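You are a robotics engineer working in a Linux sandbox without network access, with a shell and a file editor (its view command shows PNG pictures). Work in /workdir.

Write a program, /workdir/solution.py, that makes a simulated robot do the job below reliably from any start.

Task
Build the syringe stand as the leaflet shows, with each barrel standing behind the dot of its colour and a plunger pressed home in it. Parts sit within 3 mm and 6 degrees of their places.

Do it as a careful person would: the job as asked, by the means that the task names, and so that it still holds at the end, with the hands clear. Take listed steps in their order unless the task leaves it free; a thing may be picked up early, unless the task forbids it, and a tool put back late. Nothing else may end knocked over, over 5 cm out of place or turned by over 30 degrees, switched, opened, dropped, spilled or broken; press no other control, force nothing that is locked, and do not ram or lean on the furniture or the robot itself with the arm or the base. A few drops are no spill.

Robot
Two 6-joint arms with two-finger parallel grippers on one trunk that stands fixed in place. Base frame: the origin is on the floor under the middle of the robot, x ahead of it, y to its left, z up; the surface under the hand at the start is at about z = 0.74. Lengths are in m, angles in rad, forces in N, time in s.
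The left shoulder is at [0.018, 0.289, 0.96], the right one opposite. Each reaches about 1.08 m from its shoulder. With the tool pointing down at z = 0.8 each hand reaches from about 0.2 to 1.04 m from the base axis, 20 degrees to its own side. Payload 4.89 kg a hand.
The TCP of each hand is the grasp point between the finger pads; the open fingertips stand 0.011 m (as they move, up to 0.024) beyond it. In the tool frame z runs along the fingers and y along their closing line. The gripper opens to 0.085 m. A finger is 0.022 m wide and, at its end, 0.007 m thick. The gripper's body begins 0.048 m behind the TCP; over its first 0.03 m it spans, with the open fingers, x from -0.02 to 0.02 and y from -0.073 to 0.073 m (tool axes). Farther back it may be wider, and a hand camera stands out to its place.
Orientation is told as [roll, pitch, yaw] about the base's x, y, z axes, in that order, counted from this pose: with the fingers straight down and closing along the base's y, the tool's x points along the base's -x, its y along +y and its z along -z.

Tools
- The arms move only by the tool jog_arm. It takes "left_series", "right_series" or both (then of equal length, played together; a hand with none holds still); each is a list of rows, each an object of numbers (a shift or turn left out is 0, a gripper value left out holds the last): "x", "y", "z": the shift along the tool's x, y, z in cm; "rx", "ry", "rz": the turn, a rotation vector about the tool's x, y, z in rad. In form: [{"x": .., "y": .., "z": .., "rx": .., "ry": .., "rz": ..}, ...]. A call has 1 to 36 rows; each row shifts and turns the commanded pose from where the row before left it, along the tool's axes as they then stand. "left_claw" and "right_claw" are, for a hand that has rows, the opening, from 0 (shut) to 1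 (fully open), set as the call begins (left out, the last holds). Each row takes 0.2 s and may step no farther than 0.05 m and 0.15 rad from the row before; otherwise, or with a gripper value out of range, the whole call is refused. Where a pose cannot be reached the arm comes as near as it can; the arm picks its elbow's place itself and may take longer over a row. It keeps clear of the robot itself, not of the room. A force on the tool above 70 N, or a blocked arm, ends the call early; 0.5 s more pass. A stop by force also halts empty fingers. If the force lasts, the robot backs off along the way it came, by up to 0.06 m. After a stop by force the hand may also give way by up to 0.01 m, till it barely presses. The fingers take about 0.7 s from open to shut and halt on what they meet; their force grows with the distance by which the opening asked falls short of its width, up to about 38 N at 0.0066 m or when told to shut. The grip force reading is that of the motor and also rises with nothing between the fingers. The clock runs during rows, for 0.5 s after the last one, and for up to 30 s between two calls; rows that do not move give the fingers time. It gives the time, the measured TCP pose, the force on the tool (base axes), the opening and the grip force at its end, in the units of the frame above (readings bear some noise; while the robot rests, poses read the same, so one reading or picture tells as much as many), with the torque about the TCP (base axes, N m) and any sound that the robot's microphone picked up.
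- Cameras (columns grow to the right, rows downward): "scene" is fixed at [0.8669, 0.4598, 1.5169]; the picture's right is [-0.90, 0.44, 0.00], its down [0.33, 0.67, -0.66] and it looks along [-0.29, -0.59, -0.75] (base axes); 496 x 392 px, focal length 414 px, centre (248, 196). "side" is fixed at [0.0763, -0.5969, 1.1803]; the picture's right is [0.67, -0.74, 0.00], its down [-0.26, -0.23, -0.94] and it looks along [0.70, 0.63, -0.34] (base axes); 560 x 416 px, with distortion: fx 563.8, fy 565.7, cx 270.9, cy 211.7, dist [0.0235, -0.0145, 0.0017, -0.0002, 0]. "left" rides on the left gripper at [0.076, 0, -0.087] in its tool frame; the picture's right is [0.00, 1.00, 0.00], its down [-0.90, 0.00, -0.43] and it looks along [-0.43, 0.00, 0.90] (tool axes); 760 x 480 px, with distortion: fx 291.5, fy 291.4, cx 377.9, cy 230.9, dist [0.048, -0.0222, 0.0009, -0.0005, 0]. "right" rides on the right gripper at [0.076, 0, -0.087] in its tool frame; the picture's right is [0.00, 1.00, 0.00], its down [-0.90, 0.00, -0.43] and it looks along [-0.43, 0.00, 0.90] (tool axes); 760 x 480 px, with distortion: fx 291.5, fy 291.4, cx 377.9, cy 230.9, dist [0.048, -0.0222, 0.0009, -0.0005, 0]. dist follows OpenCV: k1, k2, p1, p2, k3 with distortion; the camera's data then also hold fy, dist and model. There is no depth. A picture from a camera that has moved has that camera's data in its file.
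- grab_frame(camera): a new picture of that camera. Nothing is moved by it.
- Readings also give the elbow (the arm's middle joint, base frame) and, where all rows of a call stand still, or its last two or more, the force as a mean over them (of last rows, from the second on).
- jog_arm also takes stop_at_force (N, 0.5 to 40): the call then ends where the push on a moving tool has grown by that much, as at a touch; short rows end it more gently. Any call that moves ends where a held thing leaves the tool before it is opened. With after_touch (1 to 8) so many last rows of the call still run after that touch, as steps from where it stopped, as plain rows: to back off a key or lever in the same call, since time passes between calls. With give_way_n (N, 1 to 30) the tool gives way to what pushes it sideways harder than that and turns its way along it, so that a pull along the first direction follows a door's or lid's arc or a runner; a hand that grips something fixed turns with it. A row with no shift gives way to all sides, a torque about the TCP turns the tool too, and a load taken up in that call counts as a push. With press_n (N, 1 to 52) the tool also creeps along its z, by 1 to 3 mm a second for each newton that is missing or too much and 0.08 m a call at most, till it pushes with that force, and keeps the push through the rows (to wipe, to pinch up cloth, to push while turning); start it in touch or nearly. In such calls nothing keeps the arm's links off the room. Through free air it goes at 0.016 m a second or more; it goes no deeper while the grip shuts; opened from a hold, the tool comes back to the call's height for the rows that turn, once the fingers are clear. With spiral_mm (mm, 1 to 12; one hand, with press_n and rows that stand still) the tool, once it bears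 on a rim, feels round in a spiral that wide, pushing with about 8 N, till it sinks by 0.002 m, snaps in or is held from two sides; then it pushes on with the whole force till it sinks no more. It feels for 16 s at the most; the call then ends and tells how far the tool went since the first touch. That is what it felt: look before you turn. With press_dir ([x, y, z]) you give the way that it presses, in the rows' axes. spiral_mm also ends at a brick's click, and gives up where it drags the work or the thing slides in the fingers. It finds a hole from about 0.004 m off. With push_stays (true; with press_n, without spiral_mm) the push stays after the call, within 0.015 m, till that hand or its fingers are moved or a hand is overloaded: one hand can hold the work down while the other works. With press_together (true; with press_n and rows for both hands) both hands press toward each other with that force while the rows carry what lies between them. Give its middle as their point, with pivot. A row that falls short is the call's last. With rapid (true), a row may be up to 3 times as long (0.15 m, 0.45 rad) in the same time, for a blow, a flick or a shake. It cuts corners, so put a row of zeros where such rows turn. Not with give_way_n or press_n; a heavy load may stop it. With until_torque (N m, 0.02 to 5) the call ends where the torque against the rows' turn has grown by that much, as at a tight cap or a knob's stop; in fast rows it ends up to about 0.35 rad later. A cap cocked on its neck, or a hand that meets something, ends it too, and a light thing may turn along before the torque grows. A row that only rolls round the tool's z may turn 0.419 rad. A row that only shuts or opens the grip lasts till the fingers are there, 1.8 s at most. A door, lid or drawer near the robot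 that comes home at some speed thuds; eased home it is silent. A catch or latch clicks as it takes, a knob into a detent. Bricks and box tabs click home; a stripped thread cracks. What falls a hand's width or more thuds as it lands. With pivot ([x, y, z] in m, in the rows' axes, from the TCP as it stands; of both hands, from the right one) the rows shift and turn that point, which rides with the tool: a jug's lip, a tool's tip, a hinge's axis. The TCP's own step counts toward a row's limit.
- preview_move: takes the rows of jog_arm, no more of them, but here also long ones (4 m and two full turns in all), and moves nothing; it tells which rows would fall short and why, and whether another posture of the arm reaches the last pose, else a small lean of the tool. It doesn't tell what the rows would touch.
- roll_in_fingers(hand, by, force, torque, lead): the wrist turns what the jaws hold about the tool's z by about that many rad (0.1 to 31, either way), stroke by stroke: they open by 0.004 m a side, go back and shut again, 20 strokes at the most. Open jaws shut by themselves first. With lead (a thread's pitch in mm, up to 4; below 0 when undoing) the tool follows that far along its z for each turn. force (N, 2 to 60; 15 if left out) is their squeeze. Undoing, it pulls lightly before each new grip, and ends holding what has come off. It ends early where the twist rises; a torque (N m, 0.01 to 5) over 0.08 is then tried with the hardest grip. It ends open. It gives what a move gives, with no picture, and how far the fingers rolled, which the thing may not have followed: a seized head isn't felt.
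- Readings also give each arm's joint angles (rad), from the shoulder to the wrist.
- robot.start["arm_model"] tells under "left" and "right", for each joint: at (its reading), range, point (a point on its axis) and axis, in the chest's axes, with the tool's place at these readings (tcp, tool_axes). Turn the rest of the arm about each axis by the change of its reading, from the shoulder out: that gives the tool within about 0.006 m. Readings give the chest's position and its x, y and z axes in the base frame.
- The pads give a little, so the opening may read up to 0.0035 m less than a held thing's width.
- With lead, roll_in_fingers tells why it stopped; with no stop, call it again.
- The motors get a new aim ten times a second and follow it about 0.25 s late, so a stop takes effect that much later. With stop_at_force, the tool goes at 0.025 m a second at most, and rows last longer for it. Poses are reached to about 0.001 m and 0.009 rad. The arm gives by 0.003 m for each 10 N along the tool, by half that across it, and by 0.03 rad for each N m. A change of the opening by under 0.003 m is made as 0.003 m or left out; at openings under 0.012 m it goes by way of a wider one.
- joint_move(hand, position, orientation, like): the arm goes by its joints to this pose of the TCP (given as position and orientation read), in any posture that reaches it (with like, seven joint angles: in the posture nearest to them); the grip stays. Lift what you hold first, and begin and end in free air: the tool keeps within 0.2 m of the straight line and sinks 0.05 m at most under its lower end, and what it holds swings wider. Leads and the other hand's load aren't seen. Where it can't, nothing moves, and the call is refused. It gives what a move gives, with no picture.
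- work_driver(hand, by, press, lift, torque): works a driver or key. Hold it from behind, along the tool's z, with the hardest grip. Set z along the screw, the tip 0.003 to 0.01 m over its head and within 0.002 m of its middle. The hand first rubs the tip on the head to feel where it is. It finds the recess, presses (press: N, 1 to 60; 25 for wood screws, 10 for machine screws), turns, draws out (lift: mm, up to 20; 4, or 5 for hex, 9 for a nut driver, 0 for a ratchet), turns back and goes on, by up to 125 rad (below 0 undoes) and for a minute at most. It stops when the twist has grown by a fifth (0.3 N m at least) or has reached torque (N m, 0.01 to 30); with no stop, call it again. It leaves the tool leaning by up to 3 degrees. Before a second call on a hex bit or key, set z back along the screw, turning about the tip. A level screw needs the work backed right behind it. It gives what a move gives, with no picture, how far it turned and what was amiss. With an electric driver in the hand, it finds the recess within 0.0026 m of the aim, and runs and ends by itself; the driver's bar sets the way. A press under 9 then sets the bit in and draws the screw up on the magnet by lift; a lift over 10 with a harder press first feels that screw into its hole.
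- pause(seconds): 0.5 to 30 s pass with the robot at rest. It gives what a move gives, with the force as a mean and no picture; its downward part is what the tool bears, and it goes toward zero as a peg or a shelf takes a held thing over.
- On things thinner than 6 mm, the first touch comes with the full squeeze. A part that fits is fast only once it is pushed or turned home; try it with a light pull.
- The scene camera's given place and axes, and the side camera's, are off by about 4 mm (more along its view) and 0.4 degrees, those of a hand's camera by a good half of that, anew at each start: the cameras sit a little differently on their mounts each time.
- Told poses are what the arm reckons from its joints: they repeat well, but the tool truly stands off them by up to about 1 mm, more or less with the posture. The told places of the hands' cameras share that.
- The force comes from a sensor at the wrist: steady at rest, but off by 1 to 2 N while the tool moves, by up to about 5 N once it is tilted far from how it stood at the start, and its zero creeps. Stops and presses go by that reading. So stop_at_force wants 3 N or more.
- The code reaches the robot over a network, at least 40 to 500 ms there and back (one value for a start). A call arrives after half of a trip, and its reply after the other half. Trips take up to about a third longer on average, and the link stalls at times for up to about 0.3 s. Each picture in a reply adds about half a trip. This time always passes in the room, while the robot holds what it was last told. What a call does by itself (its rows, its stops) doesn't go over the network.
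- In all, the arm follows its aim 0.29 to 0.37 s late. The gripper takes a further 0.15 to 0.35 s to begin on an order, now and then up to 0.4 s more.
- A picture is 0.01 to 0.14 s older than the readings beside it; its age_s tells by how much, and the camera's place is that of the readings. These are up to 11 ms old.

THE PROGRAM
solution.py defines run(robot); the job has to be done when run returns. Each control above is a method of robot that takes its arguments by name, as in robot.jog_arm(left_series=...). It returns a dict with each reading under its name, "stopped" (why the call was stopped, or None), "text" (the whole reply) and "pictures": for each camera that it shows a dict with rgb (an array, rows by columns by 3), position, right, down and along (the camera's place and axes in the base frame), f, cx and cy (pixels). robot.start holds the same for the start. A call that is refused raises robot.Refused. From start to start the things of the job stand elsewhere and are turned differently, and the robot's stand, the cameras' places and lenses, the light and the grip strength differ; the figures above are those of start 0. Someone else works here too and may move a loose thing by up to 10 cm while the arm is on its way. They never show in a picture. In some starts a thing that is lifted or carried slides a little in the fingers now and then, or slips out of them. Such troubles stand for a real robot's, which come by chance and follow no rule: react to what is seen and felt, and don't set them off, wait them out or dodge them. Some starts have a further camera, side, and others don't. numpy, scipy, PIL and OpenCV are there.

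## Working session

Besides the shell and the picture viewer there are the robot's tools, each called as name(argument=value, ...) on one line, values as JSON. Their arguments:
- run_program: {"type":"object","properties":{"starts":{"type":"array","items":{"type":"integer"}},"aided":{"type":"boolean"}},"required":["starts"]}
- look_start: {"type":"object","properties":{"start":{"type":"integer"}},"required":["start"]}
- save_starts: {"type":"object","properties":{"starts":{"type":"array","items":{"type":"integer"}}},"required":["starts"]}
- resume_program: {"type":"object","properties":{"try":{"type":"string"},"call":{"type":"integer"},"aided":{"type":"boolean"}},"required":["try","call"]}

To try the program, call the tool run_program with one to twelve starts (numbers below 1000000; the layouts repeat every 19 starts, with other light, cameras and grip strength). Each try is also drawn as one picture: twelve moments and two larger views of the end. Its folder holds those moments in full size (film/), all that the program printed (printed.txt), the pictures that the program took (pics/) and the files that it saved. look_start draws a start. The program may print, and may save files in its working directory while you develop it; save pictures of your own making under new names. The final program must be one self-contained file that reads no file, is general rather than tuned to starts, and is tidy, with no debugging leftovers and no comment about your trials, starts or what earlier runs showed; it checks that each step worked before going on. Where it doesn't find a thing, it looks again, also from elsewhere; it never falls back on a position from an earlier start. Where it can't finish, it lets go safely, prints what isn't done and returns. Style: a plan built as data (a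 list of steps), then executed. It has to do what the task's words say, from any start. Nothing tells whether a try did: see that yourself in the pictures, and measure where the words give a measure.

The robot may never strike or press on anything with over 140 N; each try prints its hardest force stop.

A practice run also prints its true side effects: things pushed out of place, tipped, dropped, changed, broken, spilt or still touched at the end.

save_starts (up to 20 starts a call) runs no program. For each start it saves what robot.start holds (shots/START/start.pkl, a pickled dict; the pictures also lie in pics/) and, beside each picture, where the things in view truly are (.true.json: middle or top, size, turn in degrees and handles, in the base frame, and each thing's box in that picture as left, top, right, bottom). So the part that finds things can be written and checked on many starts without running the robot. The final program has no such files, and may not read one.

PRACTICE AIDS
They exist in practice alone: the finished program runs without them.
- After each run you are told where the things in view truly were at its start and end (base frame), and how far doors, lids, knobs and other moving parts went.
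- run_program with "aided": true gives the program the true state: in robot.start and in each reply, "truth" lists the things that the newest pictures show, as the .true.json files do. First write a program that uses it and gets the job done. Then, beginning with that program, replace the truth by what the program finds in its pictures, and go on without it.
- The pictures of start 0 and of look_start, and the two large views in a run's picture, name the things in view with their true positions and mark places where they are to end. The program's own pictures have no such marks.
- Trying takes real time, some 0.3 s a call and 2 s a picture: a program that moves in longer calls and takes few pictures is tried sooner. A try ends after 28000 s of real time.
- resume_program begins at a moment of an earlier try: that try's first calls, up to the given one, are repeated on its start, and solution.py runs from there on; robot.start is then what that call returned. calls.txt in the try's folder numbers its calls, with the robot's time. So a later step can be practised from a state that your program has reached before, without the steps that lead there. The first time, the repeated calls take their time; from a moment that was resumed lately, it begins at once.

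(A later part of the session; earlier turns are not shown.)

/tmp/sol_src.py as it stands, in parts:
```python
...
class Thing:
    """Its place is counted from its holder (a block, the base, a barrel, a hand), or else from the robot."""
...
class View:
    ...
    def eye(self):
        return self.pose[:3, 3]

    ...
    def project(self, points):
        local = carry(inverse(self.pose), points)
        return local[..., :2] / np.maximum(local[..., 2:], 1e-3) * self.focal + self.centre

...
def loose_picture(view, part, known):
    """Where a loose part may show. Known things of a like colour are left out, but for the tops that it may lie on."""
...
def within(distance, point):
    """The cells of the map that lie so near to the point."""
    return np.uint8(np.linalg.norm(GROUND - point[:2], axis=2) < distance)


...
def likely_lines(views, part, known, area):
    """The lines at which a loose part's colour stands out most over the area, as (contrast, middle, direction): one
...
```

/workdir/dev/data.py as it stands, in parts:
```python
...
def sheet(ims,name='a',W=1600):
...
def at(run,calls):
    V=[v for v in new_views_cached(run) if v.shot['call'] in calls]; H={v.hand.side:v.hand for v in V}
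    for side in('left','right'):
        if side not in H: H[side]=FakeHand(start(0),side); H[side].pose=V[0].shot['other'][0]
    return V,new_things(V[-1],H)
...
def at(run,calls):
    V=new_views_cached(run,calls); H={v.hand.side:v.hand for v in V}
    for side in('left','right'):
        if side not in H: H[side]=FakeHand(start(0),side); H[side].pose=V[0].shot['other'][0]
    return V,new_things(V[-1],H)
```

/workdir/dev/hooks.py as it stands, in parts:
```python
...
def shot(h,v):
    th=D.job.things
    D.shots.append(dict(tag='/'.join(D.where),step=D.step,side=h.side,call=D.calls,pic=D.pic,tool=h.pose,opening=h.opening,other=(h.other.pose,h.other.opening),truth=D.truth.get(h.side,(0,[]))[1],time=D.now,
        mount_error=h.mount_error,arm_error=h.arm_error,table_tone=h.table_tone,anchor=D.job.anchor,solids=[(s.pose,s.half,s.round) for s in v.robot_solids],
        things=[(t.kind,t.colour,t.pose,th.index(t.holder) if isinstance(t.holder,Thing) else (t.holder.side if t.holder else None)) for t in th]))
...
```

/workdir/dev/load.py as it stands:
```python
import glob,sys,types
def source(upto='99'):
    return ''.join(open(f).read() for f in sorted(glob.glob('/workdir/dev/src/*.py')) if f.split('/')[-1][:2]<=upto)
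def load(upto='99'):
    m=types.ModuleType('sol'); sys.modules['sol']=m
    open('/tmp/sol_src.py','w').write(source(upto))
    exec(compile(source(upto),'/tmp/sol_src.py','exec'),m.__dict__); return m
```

```bash
cd /workdir && cat > dev/t_seek.py <<'EOF'
# t_seek.py run calls kind x y : overview pictures beside their loose_picture, cropped round a spot
import os; os.environ['UPTO']='99'
from data import *
run,calls,kind,x,y=sys.argv[1:]; a,b=map(int,calls.split('-')); V,th=at(run,list(range(a,b+1))); P=np.array([float(x),float(y),.748])
part=Thing(kind.split()[-1],np.eye(4),colour=kind.split()[0] if ' ' in kind else ''); ims=[]
for v in V:
    lp=loose_picture(v,part,th); px=v.project(P).astype(int); im=np.vstack([v.rgb.clip(0,255),np.dstack([lp*255]*3)]).astype(np.uint8)
    o=np.clip(px-(90,70),0,v.size-(180,140)); ims.append(cv2.resize(np.vstack([im[k+o[1]:k+o[1]+140,o[0]:o[0]+180] for k in (0,480)]),None,fx=2,fy=2))
    print(v.shot['call'],px)
for c,m,d in likely_lines(V,part,th,within(.05,P)): print('near',round(c,2),np.round(m,3),np.round(d,2))
sheet(ims,W=1440)
EOF
cd dev; python t_seek.py 023_start7 433-476 plunger 0.837 -0.042 | tr '\n' ' '; grep 'lines' ../runs/023_start7/log.txt | sed -n '5,22p' | cut -c1-130
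```

```text
436 [279 241] 438 [441 241] 440 [314 213] 442 [405 203] 445 [-133   30] 447 [262 371] 449 [170 122] 451 [343 305] 454 [1068   36] 456 [499 416] 458 [1044  -37] 460 [497 428] 462 [905 107] 464 [449 344] 466 [1008  -48] 468 [  69598 -110227] 470 [282 239] 472 [445 235] 474 [339 264] 476 [394 243] near 0.09 [ 0.841 -0.048  0.748] [ 0.48 -0.88  0.  ] near 0.09 [ 0.839 -0.044  0.751] [ 0.48 -0.87 -0.12]  538.5 215     lines 0.71 [ 0.718 -0.109  0.749] [ 0.98 -0.19  0.  ] 0.74 [ 0.718 -0.109  0.751] [ 0.98 -0.2   0.08]
 552.5 220     lines 0.92 [ 0.726 -0.112  0.749] [-0.99  0.13  0.  ] 0.92 [ 0.725 -0.112  0.751] [-0.99  0.13 -0.03]
 612.7 240     lines 0.92 [ 0.693 -0.421  0.749] [1.   0.05 0.  ] 0.92 [ 0.683 -0.418  0.753] [ 0.99 -0.04  0.13]
 621.9 244     lines 0.93 [ 0.693 -0.421  0.749] [-1.   -0.05  0.  ] 0.93 [ 0.684 -0.42   0.754] [-0.99 -0.04 -0.13]
1107.2 451     lines 0.12 [ 0.756 -0.276  0.748] [-0.89  0.45  0.  ] 0.32 [ 0.688 -0.46   0.825] [-0.98  0.19  0.08]
1121.2 456     lines -0.00 [ 0.721 -0.437  0.748] [ 0.98 -0.22  0.  ] 0.39 [ 0.712 -0.473  0.911] [-0.97  0.11  0.21]
1121.2 456     lines 0.12 [ 0.756 -0.276  0.748] [-0.89  0.45  0.  ] 0.32 [ 0.702 -0.496  0.807] [-0.98  0.2   0.08]
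1134.3 460     lines -0.00 [ 0.737 -0.515  0.748] [-0.4   0.92  0.  ] 0.35 [ 0.712 -0.505  0.951] [ 0.6  -0.5  -0.63]
1134.3 460     lines 0.12 [ 0.756 -0.276  0.748] [ 0.9  -0.45  0.  ] 0.32 [ 0.66  -0.412  0.85 ] [ 0.88 -0.44 -0.2 ]
1147.6 464     lines -0.00 [ 0.631 -0.434  0.748] [0.59 0.81 0.  ] 0.40 [ 0.686 -0.433  0.912] [-0.97  0.13  0.19]
1147.6 464     lines 0.12 [ 0.756 -0.276  0.748] [ 0.9  -0.44  0.  ] 0.31 [ 0.732 -0.571  0.77 ] [ 0.98 -0.19 -0.07]
1160.2 468     lines 0.11 [ 0.701 -0.597  0.748] [-1. -0.  0.] 0.43 [ 0.749 -0.602  0.943] [-0.27  0.9   0.33]
1199.5 484     lines 0.11 [ 0.84  -0.046  0.748] [-0.5   0.87  0.  ] 0.27 [ 1.159 -0.396  0.761] [-0.41  0.87  0.27]
1216.4 489     lines 0.55 [ 1.177 -0.433  0.748] [ 0.09 -1.    0.  ] 0.56 [ 1.167 -0.436  0.757] [-0.18  0.98  0.07]
1216.4 489     lines 0.11 [ 0.84  -0.046  0.748] [ 0.5  -0.87  0.  ] 0.24 [ 1.159 -0.356  0.761] [ 0.15  0.98 -0.09]
1230.7 493     lines 0.51 [ 1.178 -0.392  0.748] [-0.11 -0.99  0.  ] 0.52 [ 1.15  -0.316  0.771] [-0.21 -0.97  0.1 ]
1230.7 493     lines 0.11 [ 0.839 -0.046  0.748] [-0.51  0.86  0.  ] 0.22 [1.162 0.499 0.761] [ 0.34 -0.91 -0.23]
1251.2 498     lines 0.39 [1.179 0.522 0.748] [-0.07 -1.    0.  ] 0.39 [1.18  0.521 0.747] [-0.01  1.    0.08]
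```

View /workdir/view/a.png

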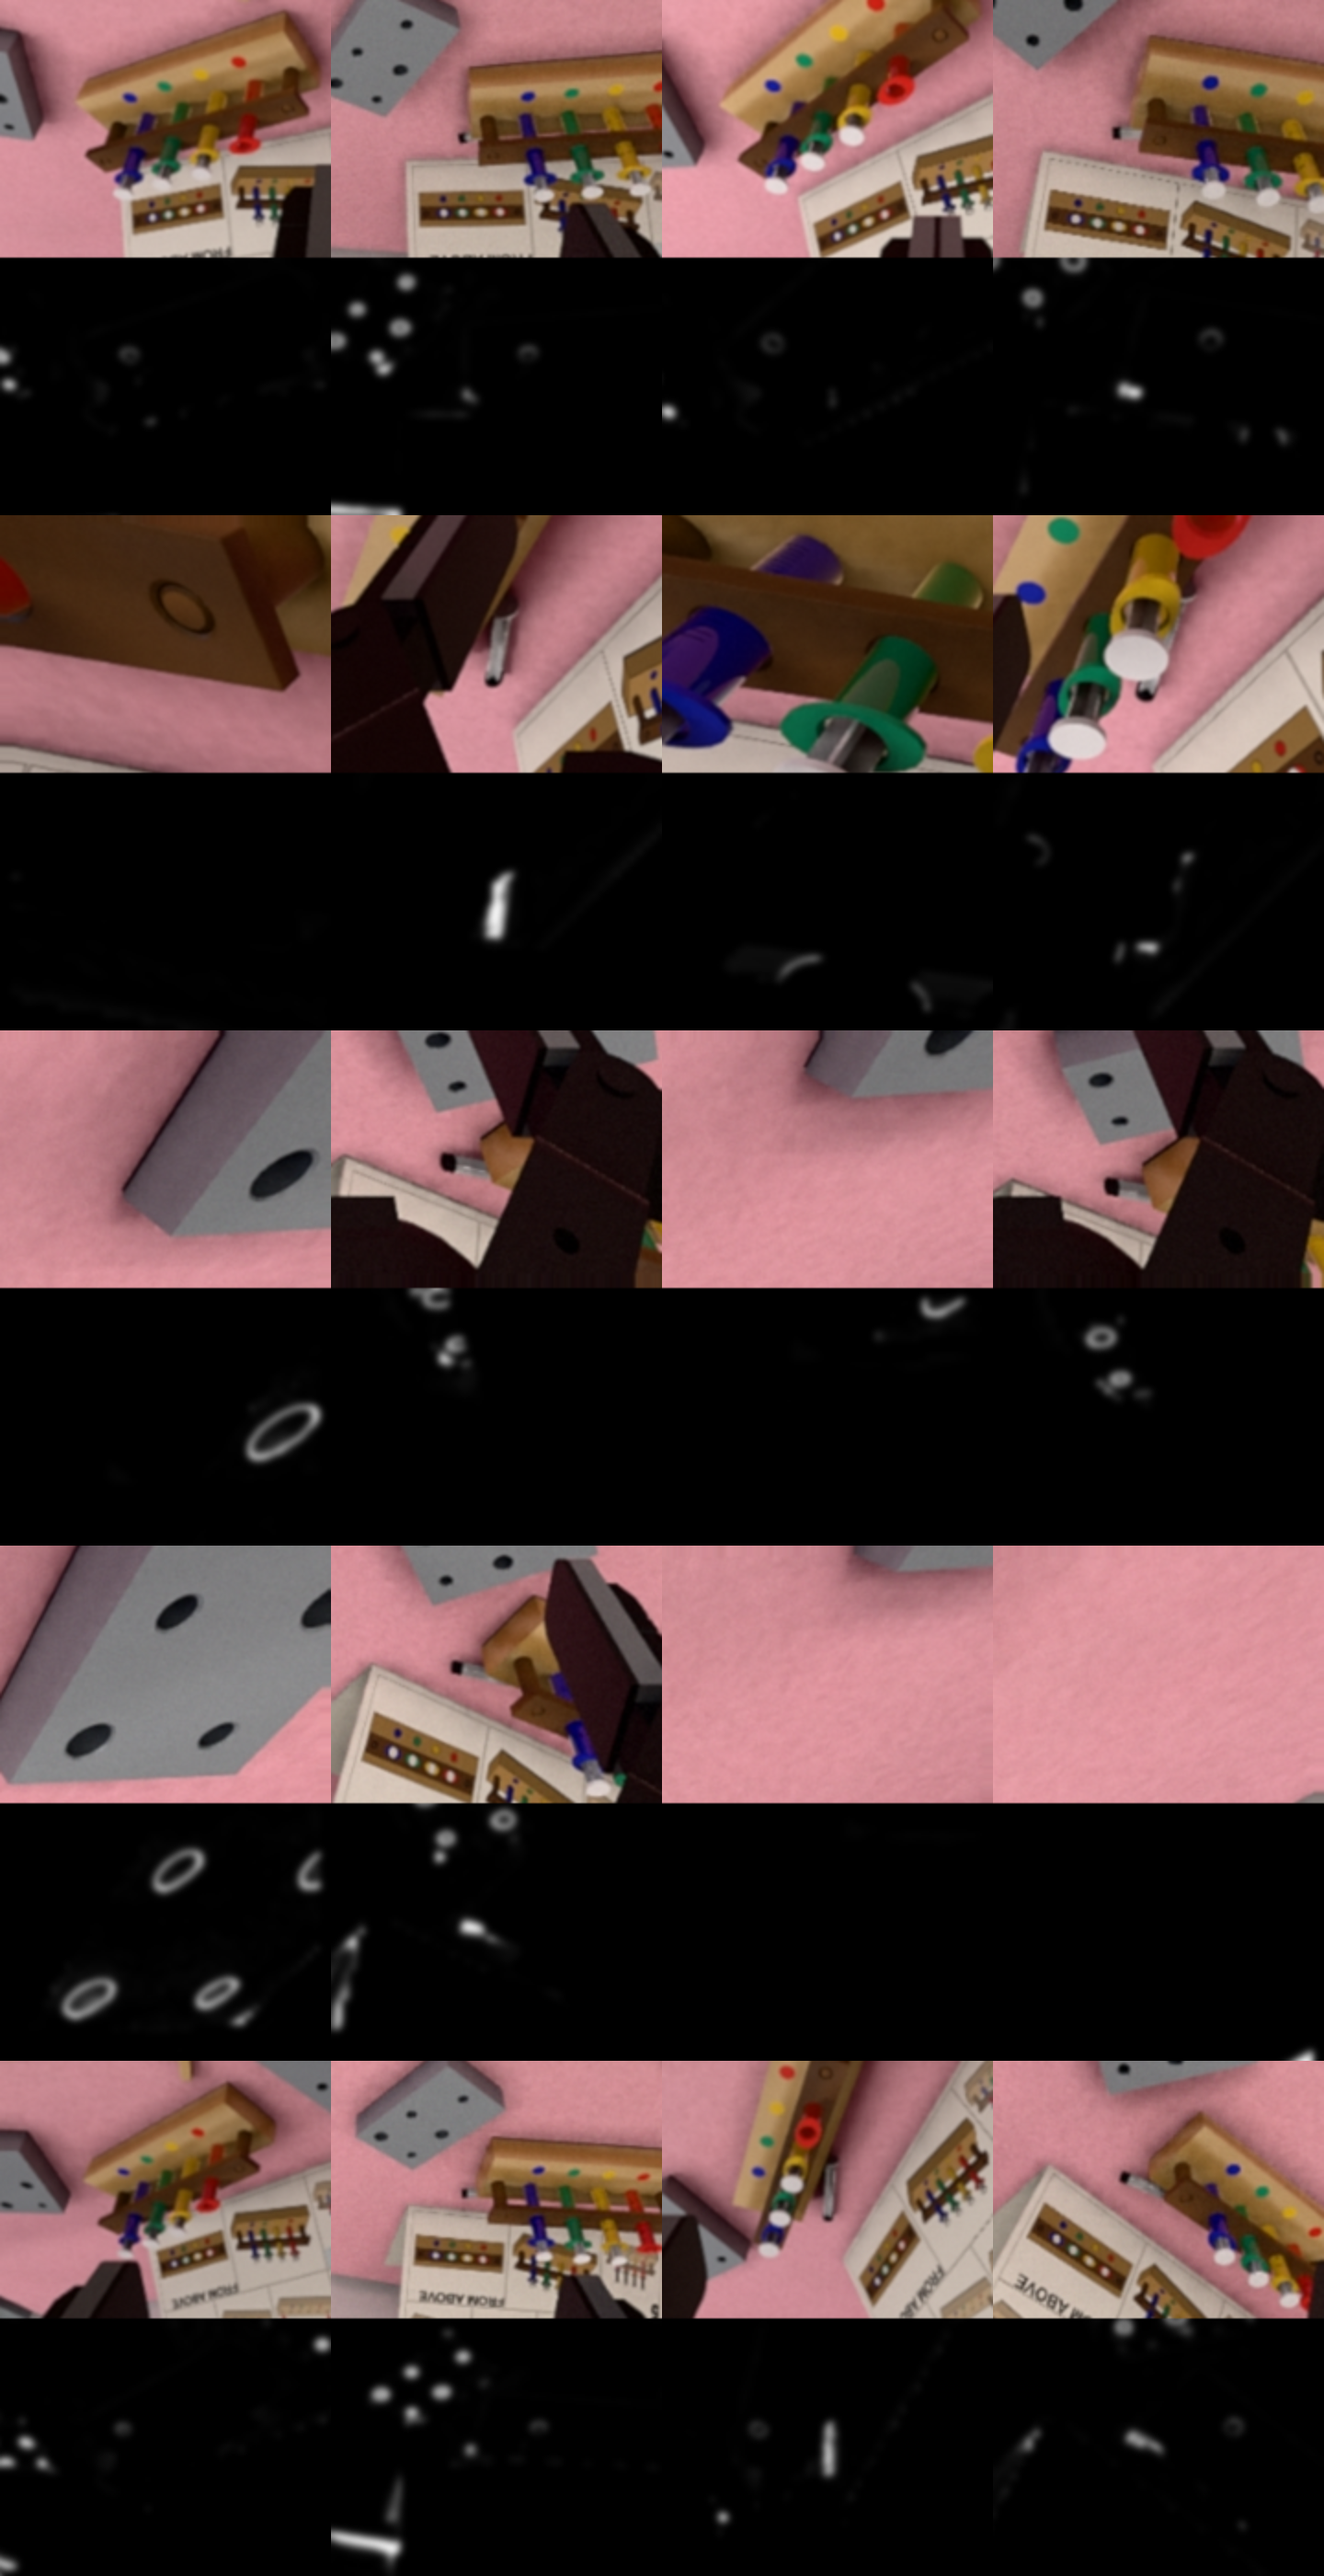

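```bash
cd /workdir && wc -l dev/src/* && cat dev/src/10_geometry.py dev/src/20_shapes.py
```

```text
   107 dev/src/10_geometry.py
   257 dev/src/20_shapes.py
   222 dev/src/30_planning.py
   111 dev/src/40_camera.py
   131 dev/src/45_fit.py
   242 dev/src/50_search.py
   127 dev/src/60_hand.py
   369 dev/src/70_workplace.py
   357 dev/src/80_job.py
    67 dev/src/90_plan.py
  1990 total
"""Builds the syringe stand: two posts, the rail, four barrels and four plungers.

The hand cameras find the things by colour and then fit models of their edges. Grips are chosen by a search over
tilts and directions of the hand that weighs the room round it and the reach of the arm.
Lengths are in m, angles in rad, forces in N; poses are 4 x 4 matrices.
"""
import itertools
from dataclasses import dataclass, field
from functools import cached_property, lru_cache

import cv2
import numpy as np
from scipy.spatial.transform import Rotation

# ---------------------------------------------------------------------------------------------------- poses

UP = np.array([0.0, 0.0, 1.0])
FINGERS_DOWN = np.diag([-1.0, 1.0, -1.0])
DEG = np.pi / 180


def frame(position=(0, 0, 0), axes=np.eye(3)):
    pose = np.eye(4)
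    pose[:3, :3], pose[:3, 3] = axes, position
    return pose


def level(x, y, z, yaw=0.0):
    c, s = np.cos(yaw), np.sin(yaw)
    return frame((x, y, z), [[c, -s, 0], [s, c, 0], [0, 0, 1]])


def nudge(change):
    """The pose for a shift (first three numbers) and a rotation vector (last three)."""
    return frame(change[:3], Rotation.from_rotvec(change[3:]).as_matrix())


def inverse(pose):
    return frame(-pose[:3, :3].T @ pose[:3, 3], pose[:3, :3].T)


def carry(pose, points):
    return np.asarray(points) @ pose[:3, :3].T + pose[:3, 3]


def shifted(pose, by):
    return frame(pose[:3, 3] + by, pose[:3, :3])


def raised(pose, by):
    return shifted(pose, UP * by)


def backed(pose, by):
    return shifted(pose, -pose[:3, 2] * by)


def yaw_of(pose):
    return np.arctan2(pose[1, 0], pose[0, 0])


def lean_of(pose):
    return np.arccos(np.clip(pose[2, 2], -1, 1))


def wrap(angle, period=2 * np.pi):
    return (angle + period / 2) % period - period / 2


def apart(a, b):
    return np.linalg.norm(a[:3, 3] - b[:3, 3])


def turn_between(a, b):
    return np.arccos(np.clip((np.trace(a[:3, :3].T @ b[:3, :3]) - 1) / 2, -1, 1))


def tool_pose(position, angles):
    return frame(position, Rotation.from_euler("xyz", angles).as_matrix() @ FINGERS_DOWN)


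def tool_angles(pose):
    axes = pose[:3, :3] @ FINGERS_DOWN
    return np.array([np.arctan2(axes[2, 1], axes[2, 2]), -np.arcsin(np.clip(axes[2, 0], -1, 1)), yaw_of(axes)])


def aimed(point, tilt, heading, ahead):
    """The tool leans by tilt toward the heading, and the point lies so far ahead of the TCP."""
    return backed(tool_pose(point, (0, -tilt, heading)), ahead)


def between(a, b, step, turn):
    """Poses from a (left out) to b; the wrist never turns through its rear, where its joint ends."""
    start, end = tool_angles(a), tool_angles(b)
    count = max(1, int(np.ceil(max(apart(a, b) / step, np.abs(end - start).sum() / turn) - 1e-6)))
    return [tool_pose(a[:3, 3] + (b[:3, 3] - a[:3, 3]) * k, start + (end - start) * k)
            for k in np.arange(1, count + 1) / count]


def along(corners, step, turn):
    return [pose for a, b in zip(corners, corners[1:]) for pose in between(a, b, step, turn)]


def spaced(low, high, step):
    return np.linspace(low, high, max(2, int(np.ceil((high - low) / step)) + 1))


# ---------------------------------------------------------------------------------------------------- the kit

TABLE = 0.74
CLEAR_HEIGHT = TABLE + 0.16         # above all parts, wherever they stand
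SLAB = 0.036                        # height of the base and of the drying blocks
HOLE_ROW, DOT_ROW, DOT_RADIUS = 0.010, -0.0237, 0.0077
POST_HOLES = (-0.112, 0.112)
BARREL_HOLES = (-0.069, -0.023, 0.023, 0.069)
COLOURS = ("red", "yellow", "green", "blue")
REST_HEIGHT = 0.012
LEAFLET_LEAN = 25 * DEG

# Height of each part's foot over the table once it is built in.
SEATED = {"post": 0.026, "rail": 0.078, "barrel": 0.007, "plunger": 0.040}
# The places in a drying block: kind, x, y, height of the foot, turn.
BLOCK_SLOTS = (("post", 0.0, -0.052, 0.026, 0.0),
               ("barrel", 0.025, 0.002, 0.007, 90 * DEG), ("barrel", -0.025, 0.052, 0.007, 0.0),
               ("plunger", -0.025, 0.002, 0.004, 0.0), ("plunger", 0.025, 0.052, 0.004, 0.0))


@dataclass(frozen=True, eq=False)
class Solid:
    """A box, or a drum round its z axis that may be oval and may widen toward its top."""
    pose: np.ndarray
    half: np.ndarray
    round: bool = False
    flare: float = 1.0


def box(x, y, z):
    low, high = np.array([x, y, z], float).T
    return Solid(frame((low + high) / 2), (high - low) / 2)


def drum(low, high, radius, across=None, flare=1.0):
    return Solid(frame((0, 0, (low + high) / 2)), np.array([radius, across or radius, (high - low) / 2]), True, flare)


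def leaflet_face(width=0.42, length=0.292):
    foot = nudge([0, 0, 0, -LEAFLET_LEAN, 0, 0])
    return Solid(foot @ frame((0, 0.001, length / 2)), np.array([width / 2, 0.001, length / 2]))


SOLIDS = {
    "base": [box((-0.13, 0.13), (-0.0425, 0.0425), (0, SLAB))],
    "block": [box((-0.0475, 0.0475), (-0.0725, 0.0725), (0, SLAB))],
    "rail": [box((-0.127, 0.127), (-0.017, 0.017), (0, 0.010))],
    "rest": [box((x - 0.006, x + 0.006), (-0.03, 0.03), (0, REST_HEIGHT)) for x in (-0.092, 0.092)]
            + [box((-0.086, 0.086), (-0.006, 0.006), (0, 0.004))],
    "leaflet": [leaflet_face()],
    "post": [drum(0, 0.010, 0.0048), drum(0.010, 0.052, 0.0088), drum(0.052, 0.0611, 0.0048)],
    "barrel": [drum(0, 0.020, 0.0007, flare=4), drum(0.020, 0.030, 0.0047), drum(0.030, 0.1133, 0.0081),
               drum(0.1133, 0.1152, 0.0168, 0.0104)],
    "plunger": [drum(0, 0.008, 0.0068), box((-0.0065, 0.0065), (-0.0007, 0.0007), (0.008, 0.098)),
                box((-0.0007, 0.0007), (-0.0065, 0.0065), (0.008, 0.098)), drum(0.0982, 0.1007, 0.0095)],
}
LENGTH = {"post": 0.0615, "rail": 0.010, "barrel": 0.115, "plunger": 0.1005}
GRIP_WIDTH = {"post": 0.018, "rail": 0.034, "barrel": 0.0174, "plunger": 0.0127}
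FLANGE_WIDTH = 0.0208
# Circles on top faces (holes, dots, the bore): x, y, z, radius.
RINGS = {
    "base": [(x, DOT_ROW, SLAB, DOT_RADIUS) for x in BARREL_HOLES],
    "block": [(x, y, SLAB, 0.0078 if kind == "plunger" else 0.0056) for kind, x, y, _, _ in BLOCK_SLOTS],
    "rail": [(x, 0, 0.010, 0.0097) for x in BARREL_HOLES] + [(x, 0, 0.010, 0.006) for x in POST_HOLES],
    "barrel": [(0, 0, 0.115, 0.0078)],
}


def placed_solids(kind, pose):
    return [Solid(pose @ s.pose, s.half, s.round, s.flare) for s in SOLIDS[kind]]


@dataclass(eq=False)
class Thing:
    """Its place is counted from its holder (a block, the base, a barrel, a hand), or else from the robot."""
    kind: str
    place: np.ndarray
    holder: object = None
    colour: str = ""
    stands: list = field(default_factory=list)      # the holders and places that it may have dropped into

    @property
    def pose(self):
        return self.holder.pose @ self.place if self.holder else self.place

    @property
    def middle(self):
        return carry(self.pose, LENGTH.get(self.kind, SLAB) / 2 * UP)

    @property
    def name(self):
        return f"{self.colour} {self.kind}".strip()

    @property
    def tone(self):
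        """What colour it is found by; the rest is found by the rail on it."""
        return self.colour or ("rail" if self.kind == "rest" else self.kind)

    @property
    def solids(self):
        return placed_solids(self.kind, self.pose)

    @property
    def stand(self):
        """The base or the block that it stands in, if any."""
        if not isinstance(self.holder, Thing):
            return None
        return self.holder if self.holder.kind in ("base", "block") else self.holder.stand

    @property
    def in_barrel(self):
        return isinstance(self.holder, Thing) and self.holder.kind == "barrel"

    def put(self, pose, holder):
        place = inverse(holder.pose) @ pose if holder else pose
        self.holder, self.place = holder, frame(place[:3, 3], Rotation.from_matrix(place[:3, :3]).as_matrix())

    def rides_on(self, other):
        return self is other or self.holder is other or (isinstance(self.holder, Thing) and self.holder.rides_on(other))


def solids_of(things, but=None):
    return [solid for thing in things if thing is not but for solid in thing.solids]


@lru_cache(None)
def skin(kind):
    """Points on the surface of a thing, for telling how near the hand comes."""
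    points = []
    for solid in SOLIDS[kind]:
        a, b, c = solid.half
        if solid.round:
            turns = np.linspace(0, 2 * np.pi, 20 if c < 0.002 else 10, endpoint=False)
            grid = [(a * np.cos(t), b * np.sin(t), z) for t in turns for z in spaced(-c, c, 0.008)] + [(0, 0, c)]
        else:
            step = {"leaflet": 0.015, "rail": 0.005}.get(kind, 0.008)
            grid = itertools.product(spaced(-a, a, step), spaced(-b, b, step),
                                     spaced(-c, c, step) if c > SLAB else [c])
        points.append(carry(solid.pose, list(grid)))
    return np.vstack(points)


# ---------------------------------------------------------------------------------------------------- the hand's shape

FULL_OPENING = 0.0853
FINGERTIP = 0.024                   # beyond the TCP, with the jaws nearly shut


def link(start, end, half_width, half_thickness):
    """A bar between two points (y, z) of the tool's middle plane."""
    (y0, z0), (y1, z1) = start, end
    pose = nudge([0, (y0 + y1) / 2, (z0 + z1) / 2, np.arctan2(y0 - y1, z1 - z0), 0, 0])
    return Solid(pose, np.array([half_width, half_thickness, np.hypot(y1 - y0, z1 - z0) / 2 + half_thickness * 0.8]))


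@lru_cache(64)
def hand_solids(opening):
    """The half of the gripper on the side of +y, in the tool frame; the other half mirrors it."""
    pad = opening / 2
    swing = pad - 0.0057
    joint = (0.0132 + swing, -0.0775 + np.sqrt(0.0575 ** 2 - swing ** 2))
    z = joint[1] + 0.0335
    crank = 0.67 - 0.8 * opening / FULL_OPENING
    return [box((-0.011, 0.011), (pad, pad + 0.008), (z - 0.0265, z + 0.011)),
            box((-0.0075, 0.0075), (pad + 0.006, pad + 0.0135), (z - 0.03, z + 0.005)),
            box((-0.0135, 0.0135), (pad + 0.002, pad + 0.030), (z - 0.046, z - 0.030)),
            link((0.0132, -0.0775), joint, 0.0185, 0.006),
            link((0.0306 + 0.0318 * np.cos(crank), -0.0835 + 0.0318 * np.sin(crank)), (pad + 0.0255, z - 0.039),
                 0.0145, 0.0065),
            box((-0.015, 0.015), (0, 0.024), (-0.075, -0.048)),
            box((-0.015, 0.015), (0, 0.056), (-0.098, -0.062)),
            box((-0.038, 0.038), (0, 0.038), (-0.30, -0.095)),
            box((-0.056, -0.03), (0, 0.014), (-0.12, -0.08)),
            Solid(nudge([0.082, 0, -0.0995, 0, -25.5 * DEG, 0]), np.array([0.0135, 0.0135, 0.0125])),
            box((0.035, 0.07), (0, 0.006), (-0.13, -0.105))]


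def gripper_solids(pose, opening):
    """The fingers and the palm, which the hand's own camera sees."""
    return [Solid(pose @ level(0, 0, 0, turn) @ half.pose, half.half)
            for half in hand_solids(round(opening, 3))[:7] for turn in (0, np.pi)]


def rod_solid(start, end, radius):
    axes = Rotation.align_vectors([end - start], [UP])[0].as_matrix()
    return Solid(frame((start + end) / 2, axes), np.array([radius, radius, np.linalg.norm(end - start) / 2]), True)


def box_gap(points, solids):
    """The least distance from the points to the boxes round the solids; below zero inside."""
    if not len(points):
        return np.inf
    poses, halves = np.array([s.pose for s in solids]), np.array([s.half for s in solids])
    beyond = np.abs((points[None] - poses[:, None, :3, 3]) @ poses[:, :3, :3]) - halves[:, None]
    return (np.linalg.norm(np.maximum(beyond, 0), axis=2) + np.minimum(beyond.max(axis=2), 0)).min()


def touch(one, other):
    return min(box_gap(carry(a.pose, skin(a.kind)), b.solids) for a, b in ((one, other), (other, one))) < 0.005


def lowest(pose, solids):
    rows, halves = pose[2] @ np.array([s.pose for s in solids]), np.array([s.half for s in solids])
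    return (rows[:, 3] - (np.abs(rows[:, :3]) * halves).sum(axis=1)).min()


def hand_low(pose, opening, load=()):
    """The height of the lowest point of the hand and its load."""
    half = hand_solids(round(opening, 3))
    return min(lowest(pose, half + list(load)), lowest(pose * (1, -1, 1, 1), half))


def rod_gap(points, start, end):
    along = np.clip((points - start) @ (end - start) / ((end - start) @ (end - start)), 0, 1)
    return np.linalg.norm(points - start - along[:, None] * (end - start), axis=1).min()


class Arm:
    """The build of one arm: how far it reaches and where its wrist and forearm then lie."""

    def __init__(self, model, chest):
        point, axis = np.array(model["point"]) + chest, np.array(model["axis"])
        across = axis[1]
        in_plane = point - np.outer(point @ across, across)
        self.shoulder = point[0]
        self.upper, self.fore = np.linalg.norm(in_plane[3] - in_plane[1]), np.linalg.norm(in_plane[4] - in_plane[3])
        self.aside = (point[5] - point[0]) @ across
        self.wrist = abs((point[6] - point[5]) @ axis[5])
        self.tool = abs((np.array(model["tcp"]) + chest - point[5]) @ axis[6])

    def posture(self, pose):
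        """The reach to spare at this tool pose (below zero: out of reach), and the links as (start, end, radius)."""
        centre = pose[:3, 3] - self.tool * pose[:3, 2]
        out = centre - self.shoulder
        distance = np.hypot(out[0], out[1])
        if distance < 0.24:
            return -1.0, []
        heading = np.arctan2(out[1], out[0]) - np.arcsin(self.aside / distance)
        across = np.array([-np.sin(heading), np.cos(heading), 0])
        forward = np.cross(pose[:3, 2], across)
        twist = wrap(tool_angles(pose)[2] - heading)
        if np.linalg.norm(forward) < 0.45 or abs(twist) > 160 * DEG:
            return -1.0, []
        forward /= np.linalg.norm(forward)
        bend = centre - self.wrist * forward
        end = bend - self.aside * across
        span = np.linalg.norm(end - self.shoulder)
        spare = min(self.upper + self.fore - span, span - 0.25)
        if spare < 0:
            return spare, []
        line = (end - self.shoulder) / span
        foot = (self.upper ** 2 - self.fore ** 2 + span ** 2) / (2 * span)
        elbow = self.shoulder + foot * line + np.sqrt(max(self.upper ** 2 - foot ** 2, 0)) * np.cross(line, across)
        return spare, [(centre + 0.02 * forward, bend - 0.02 * forward, 0.045),
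                       (bend, end - 0.15 * self.aside * across, 0.045), (end, elbow, 0.045)]
```

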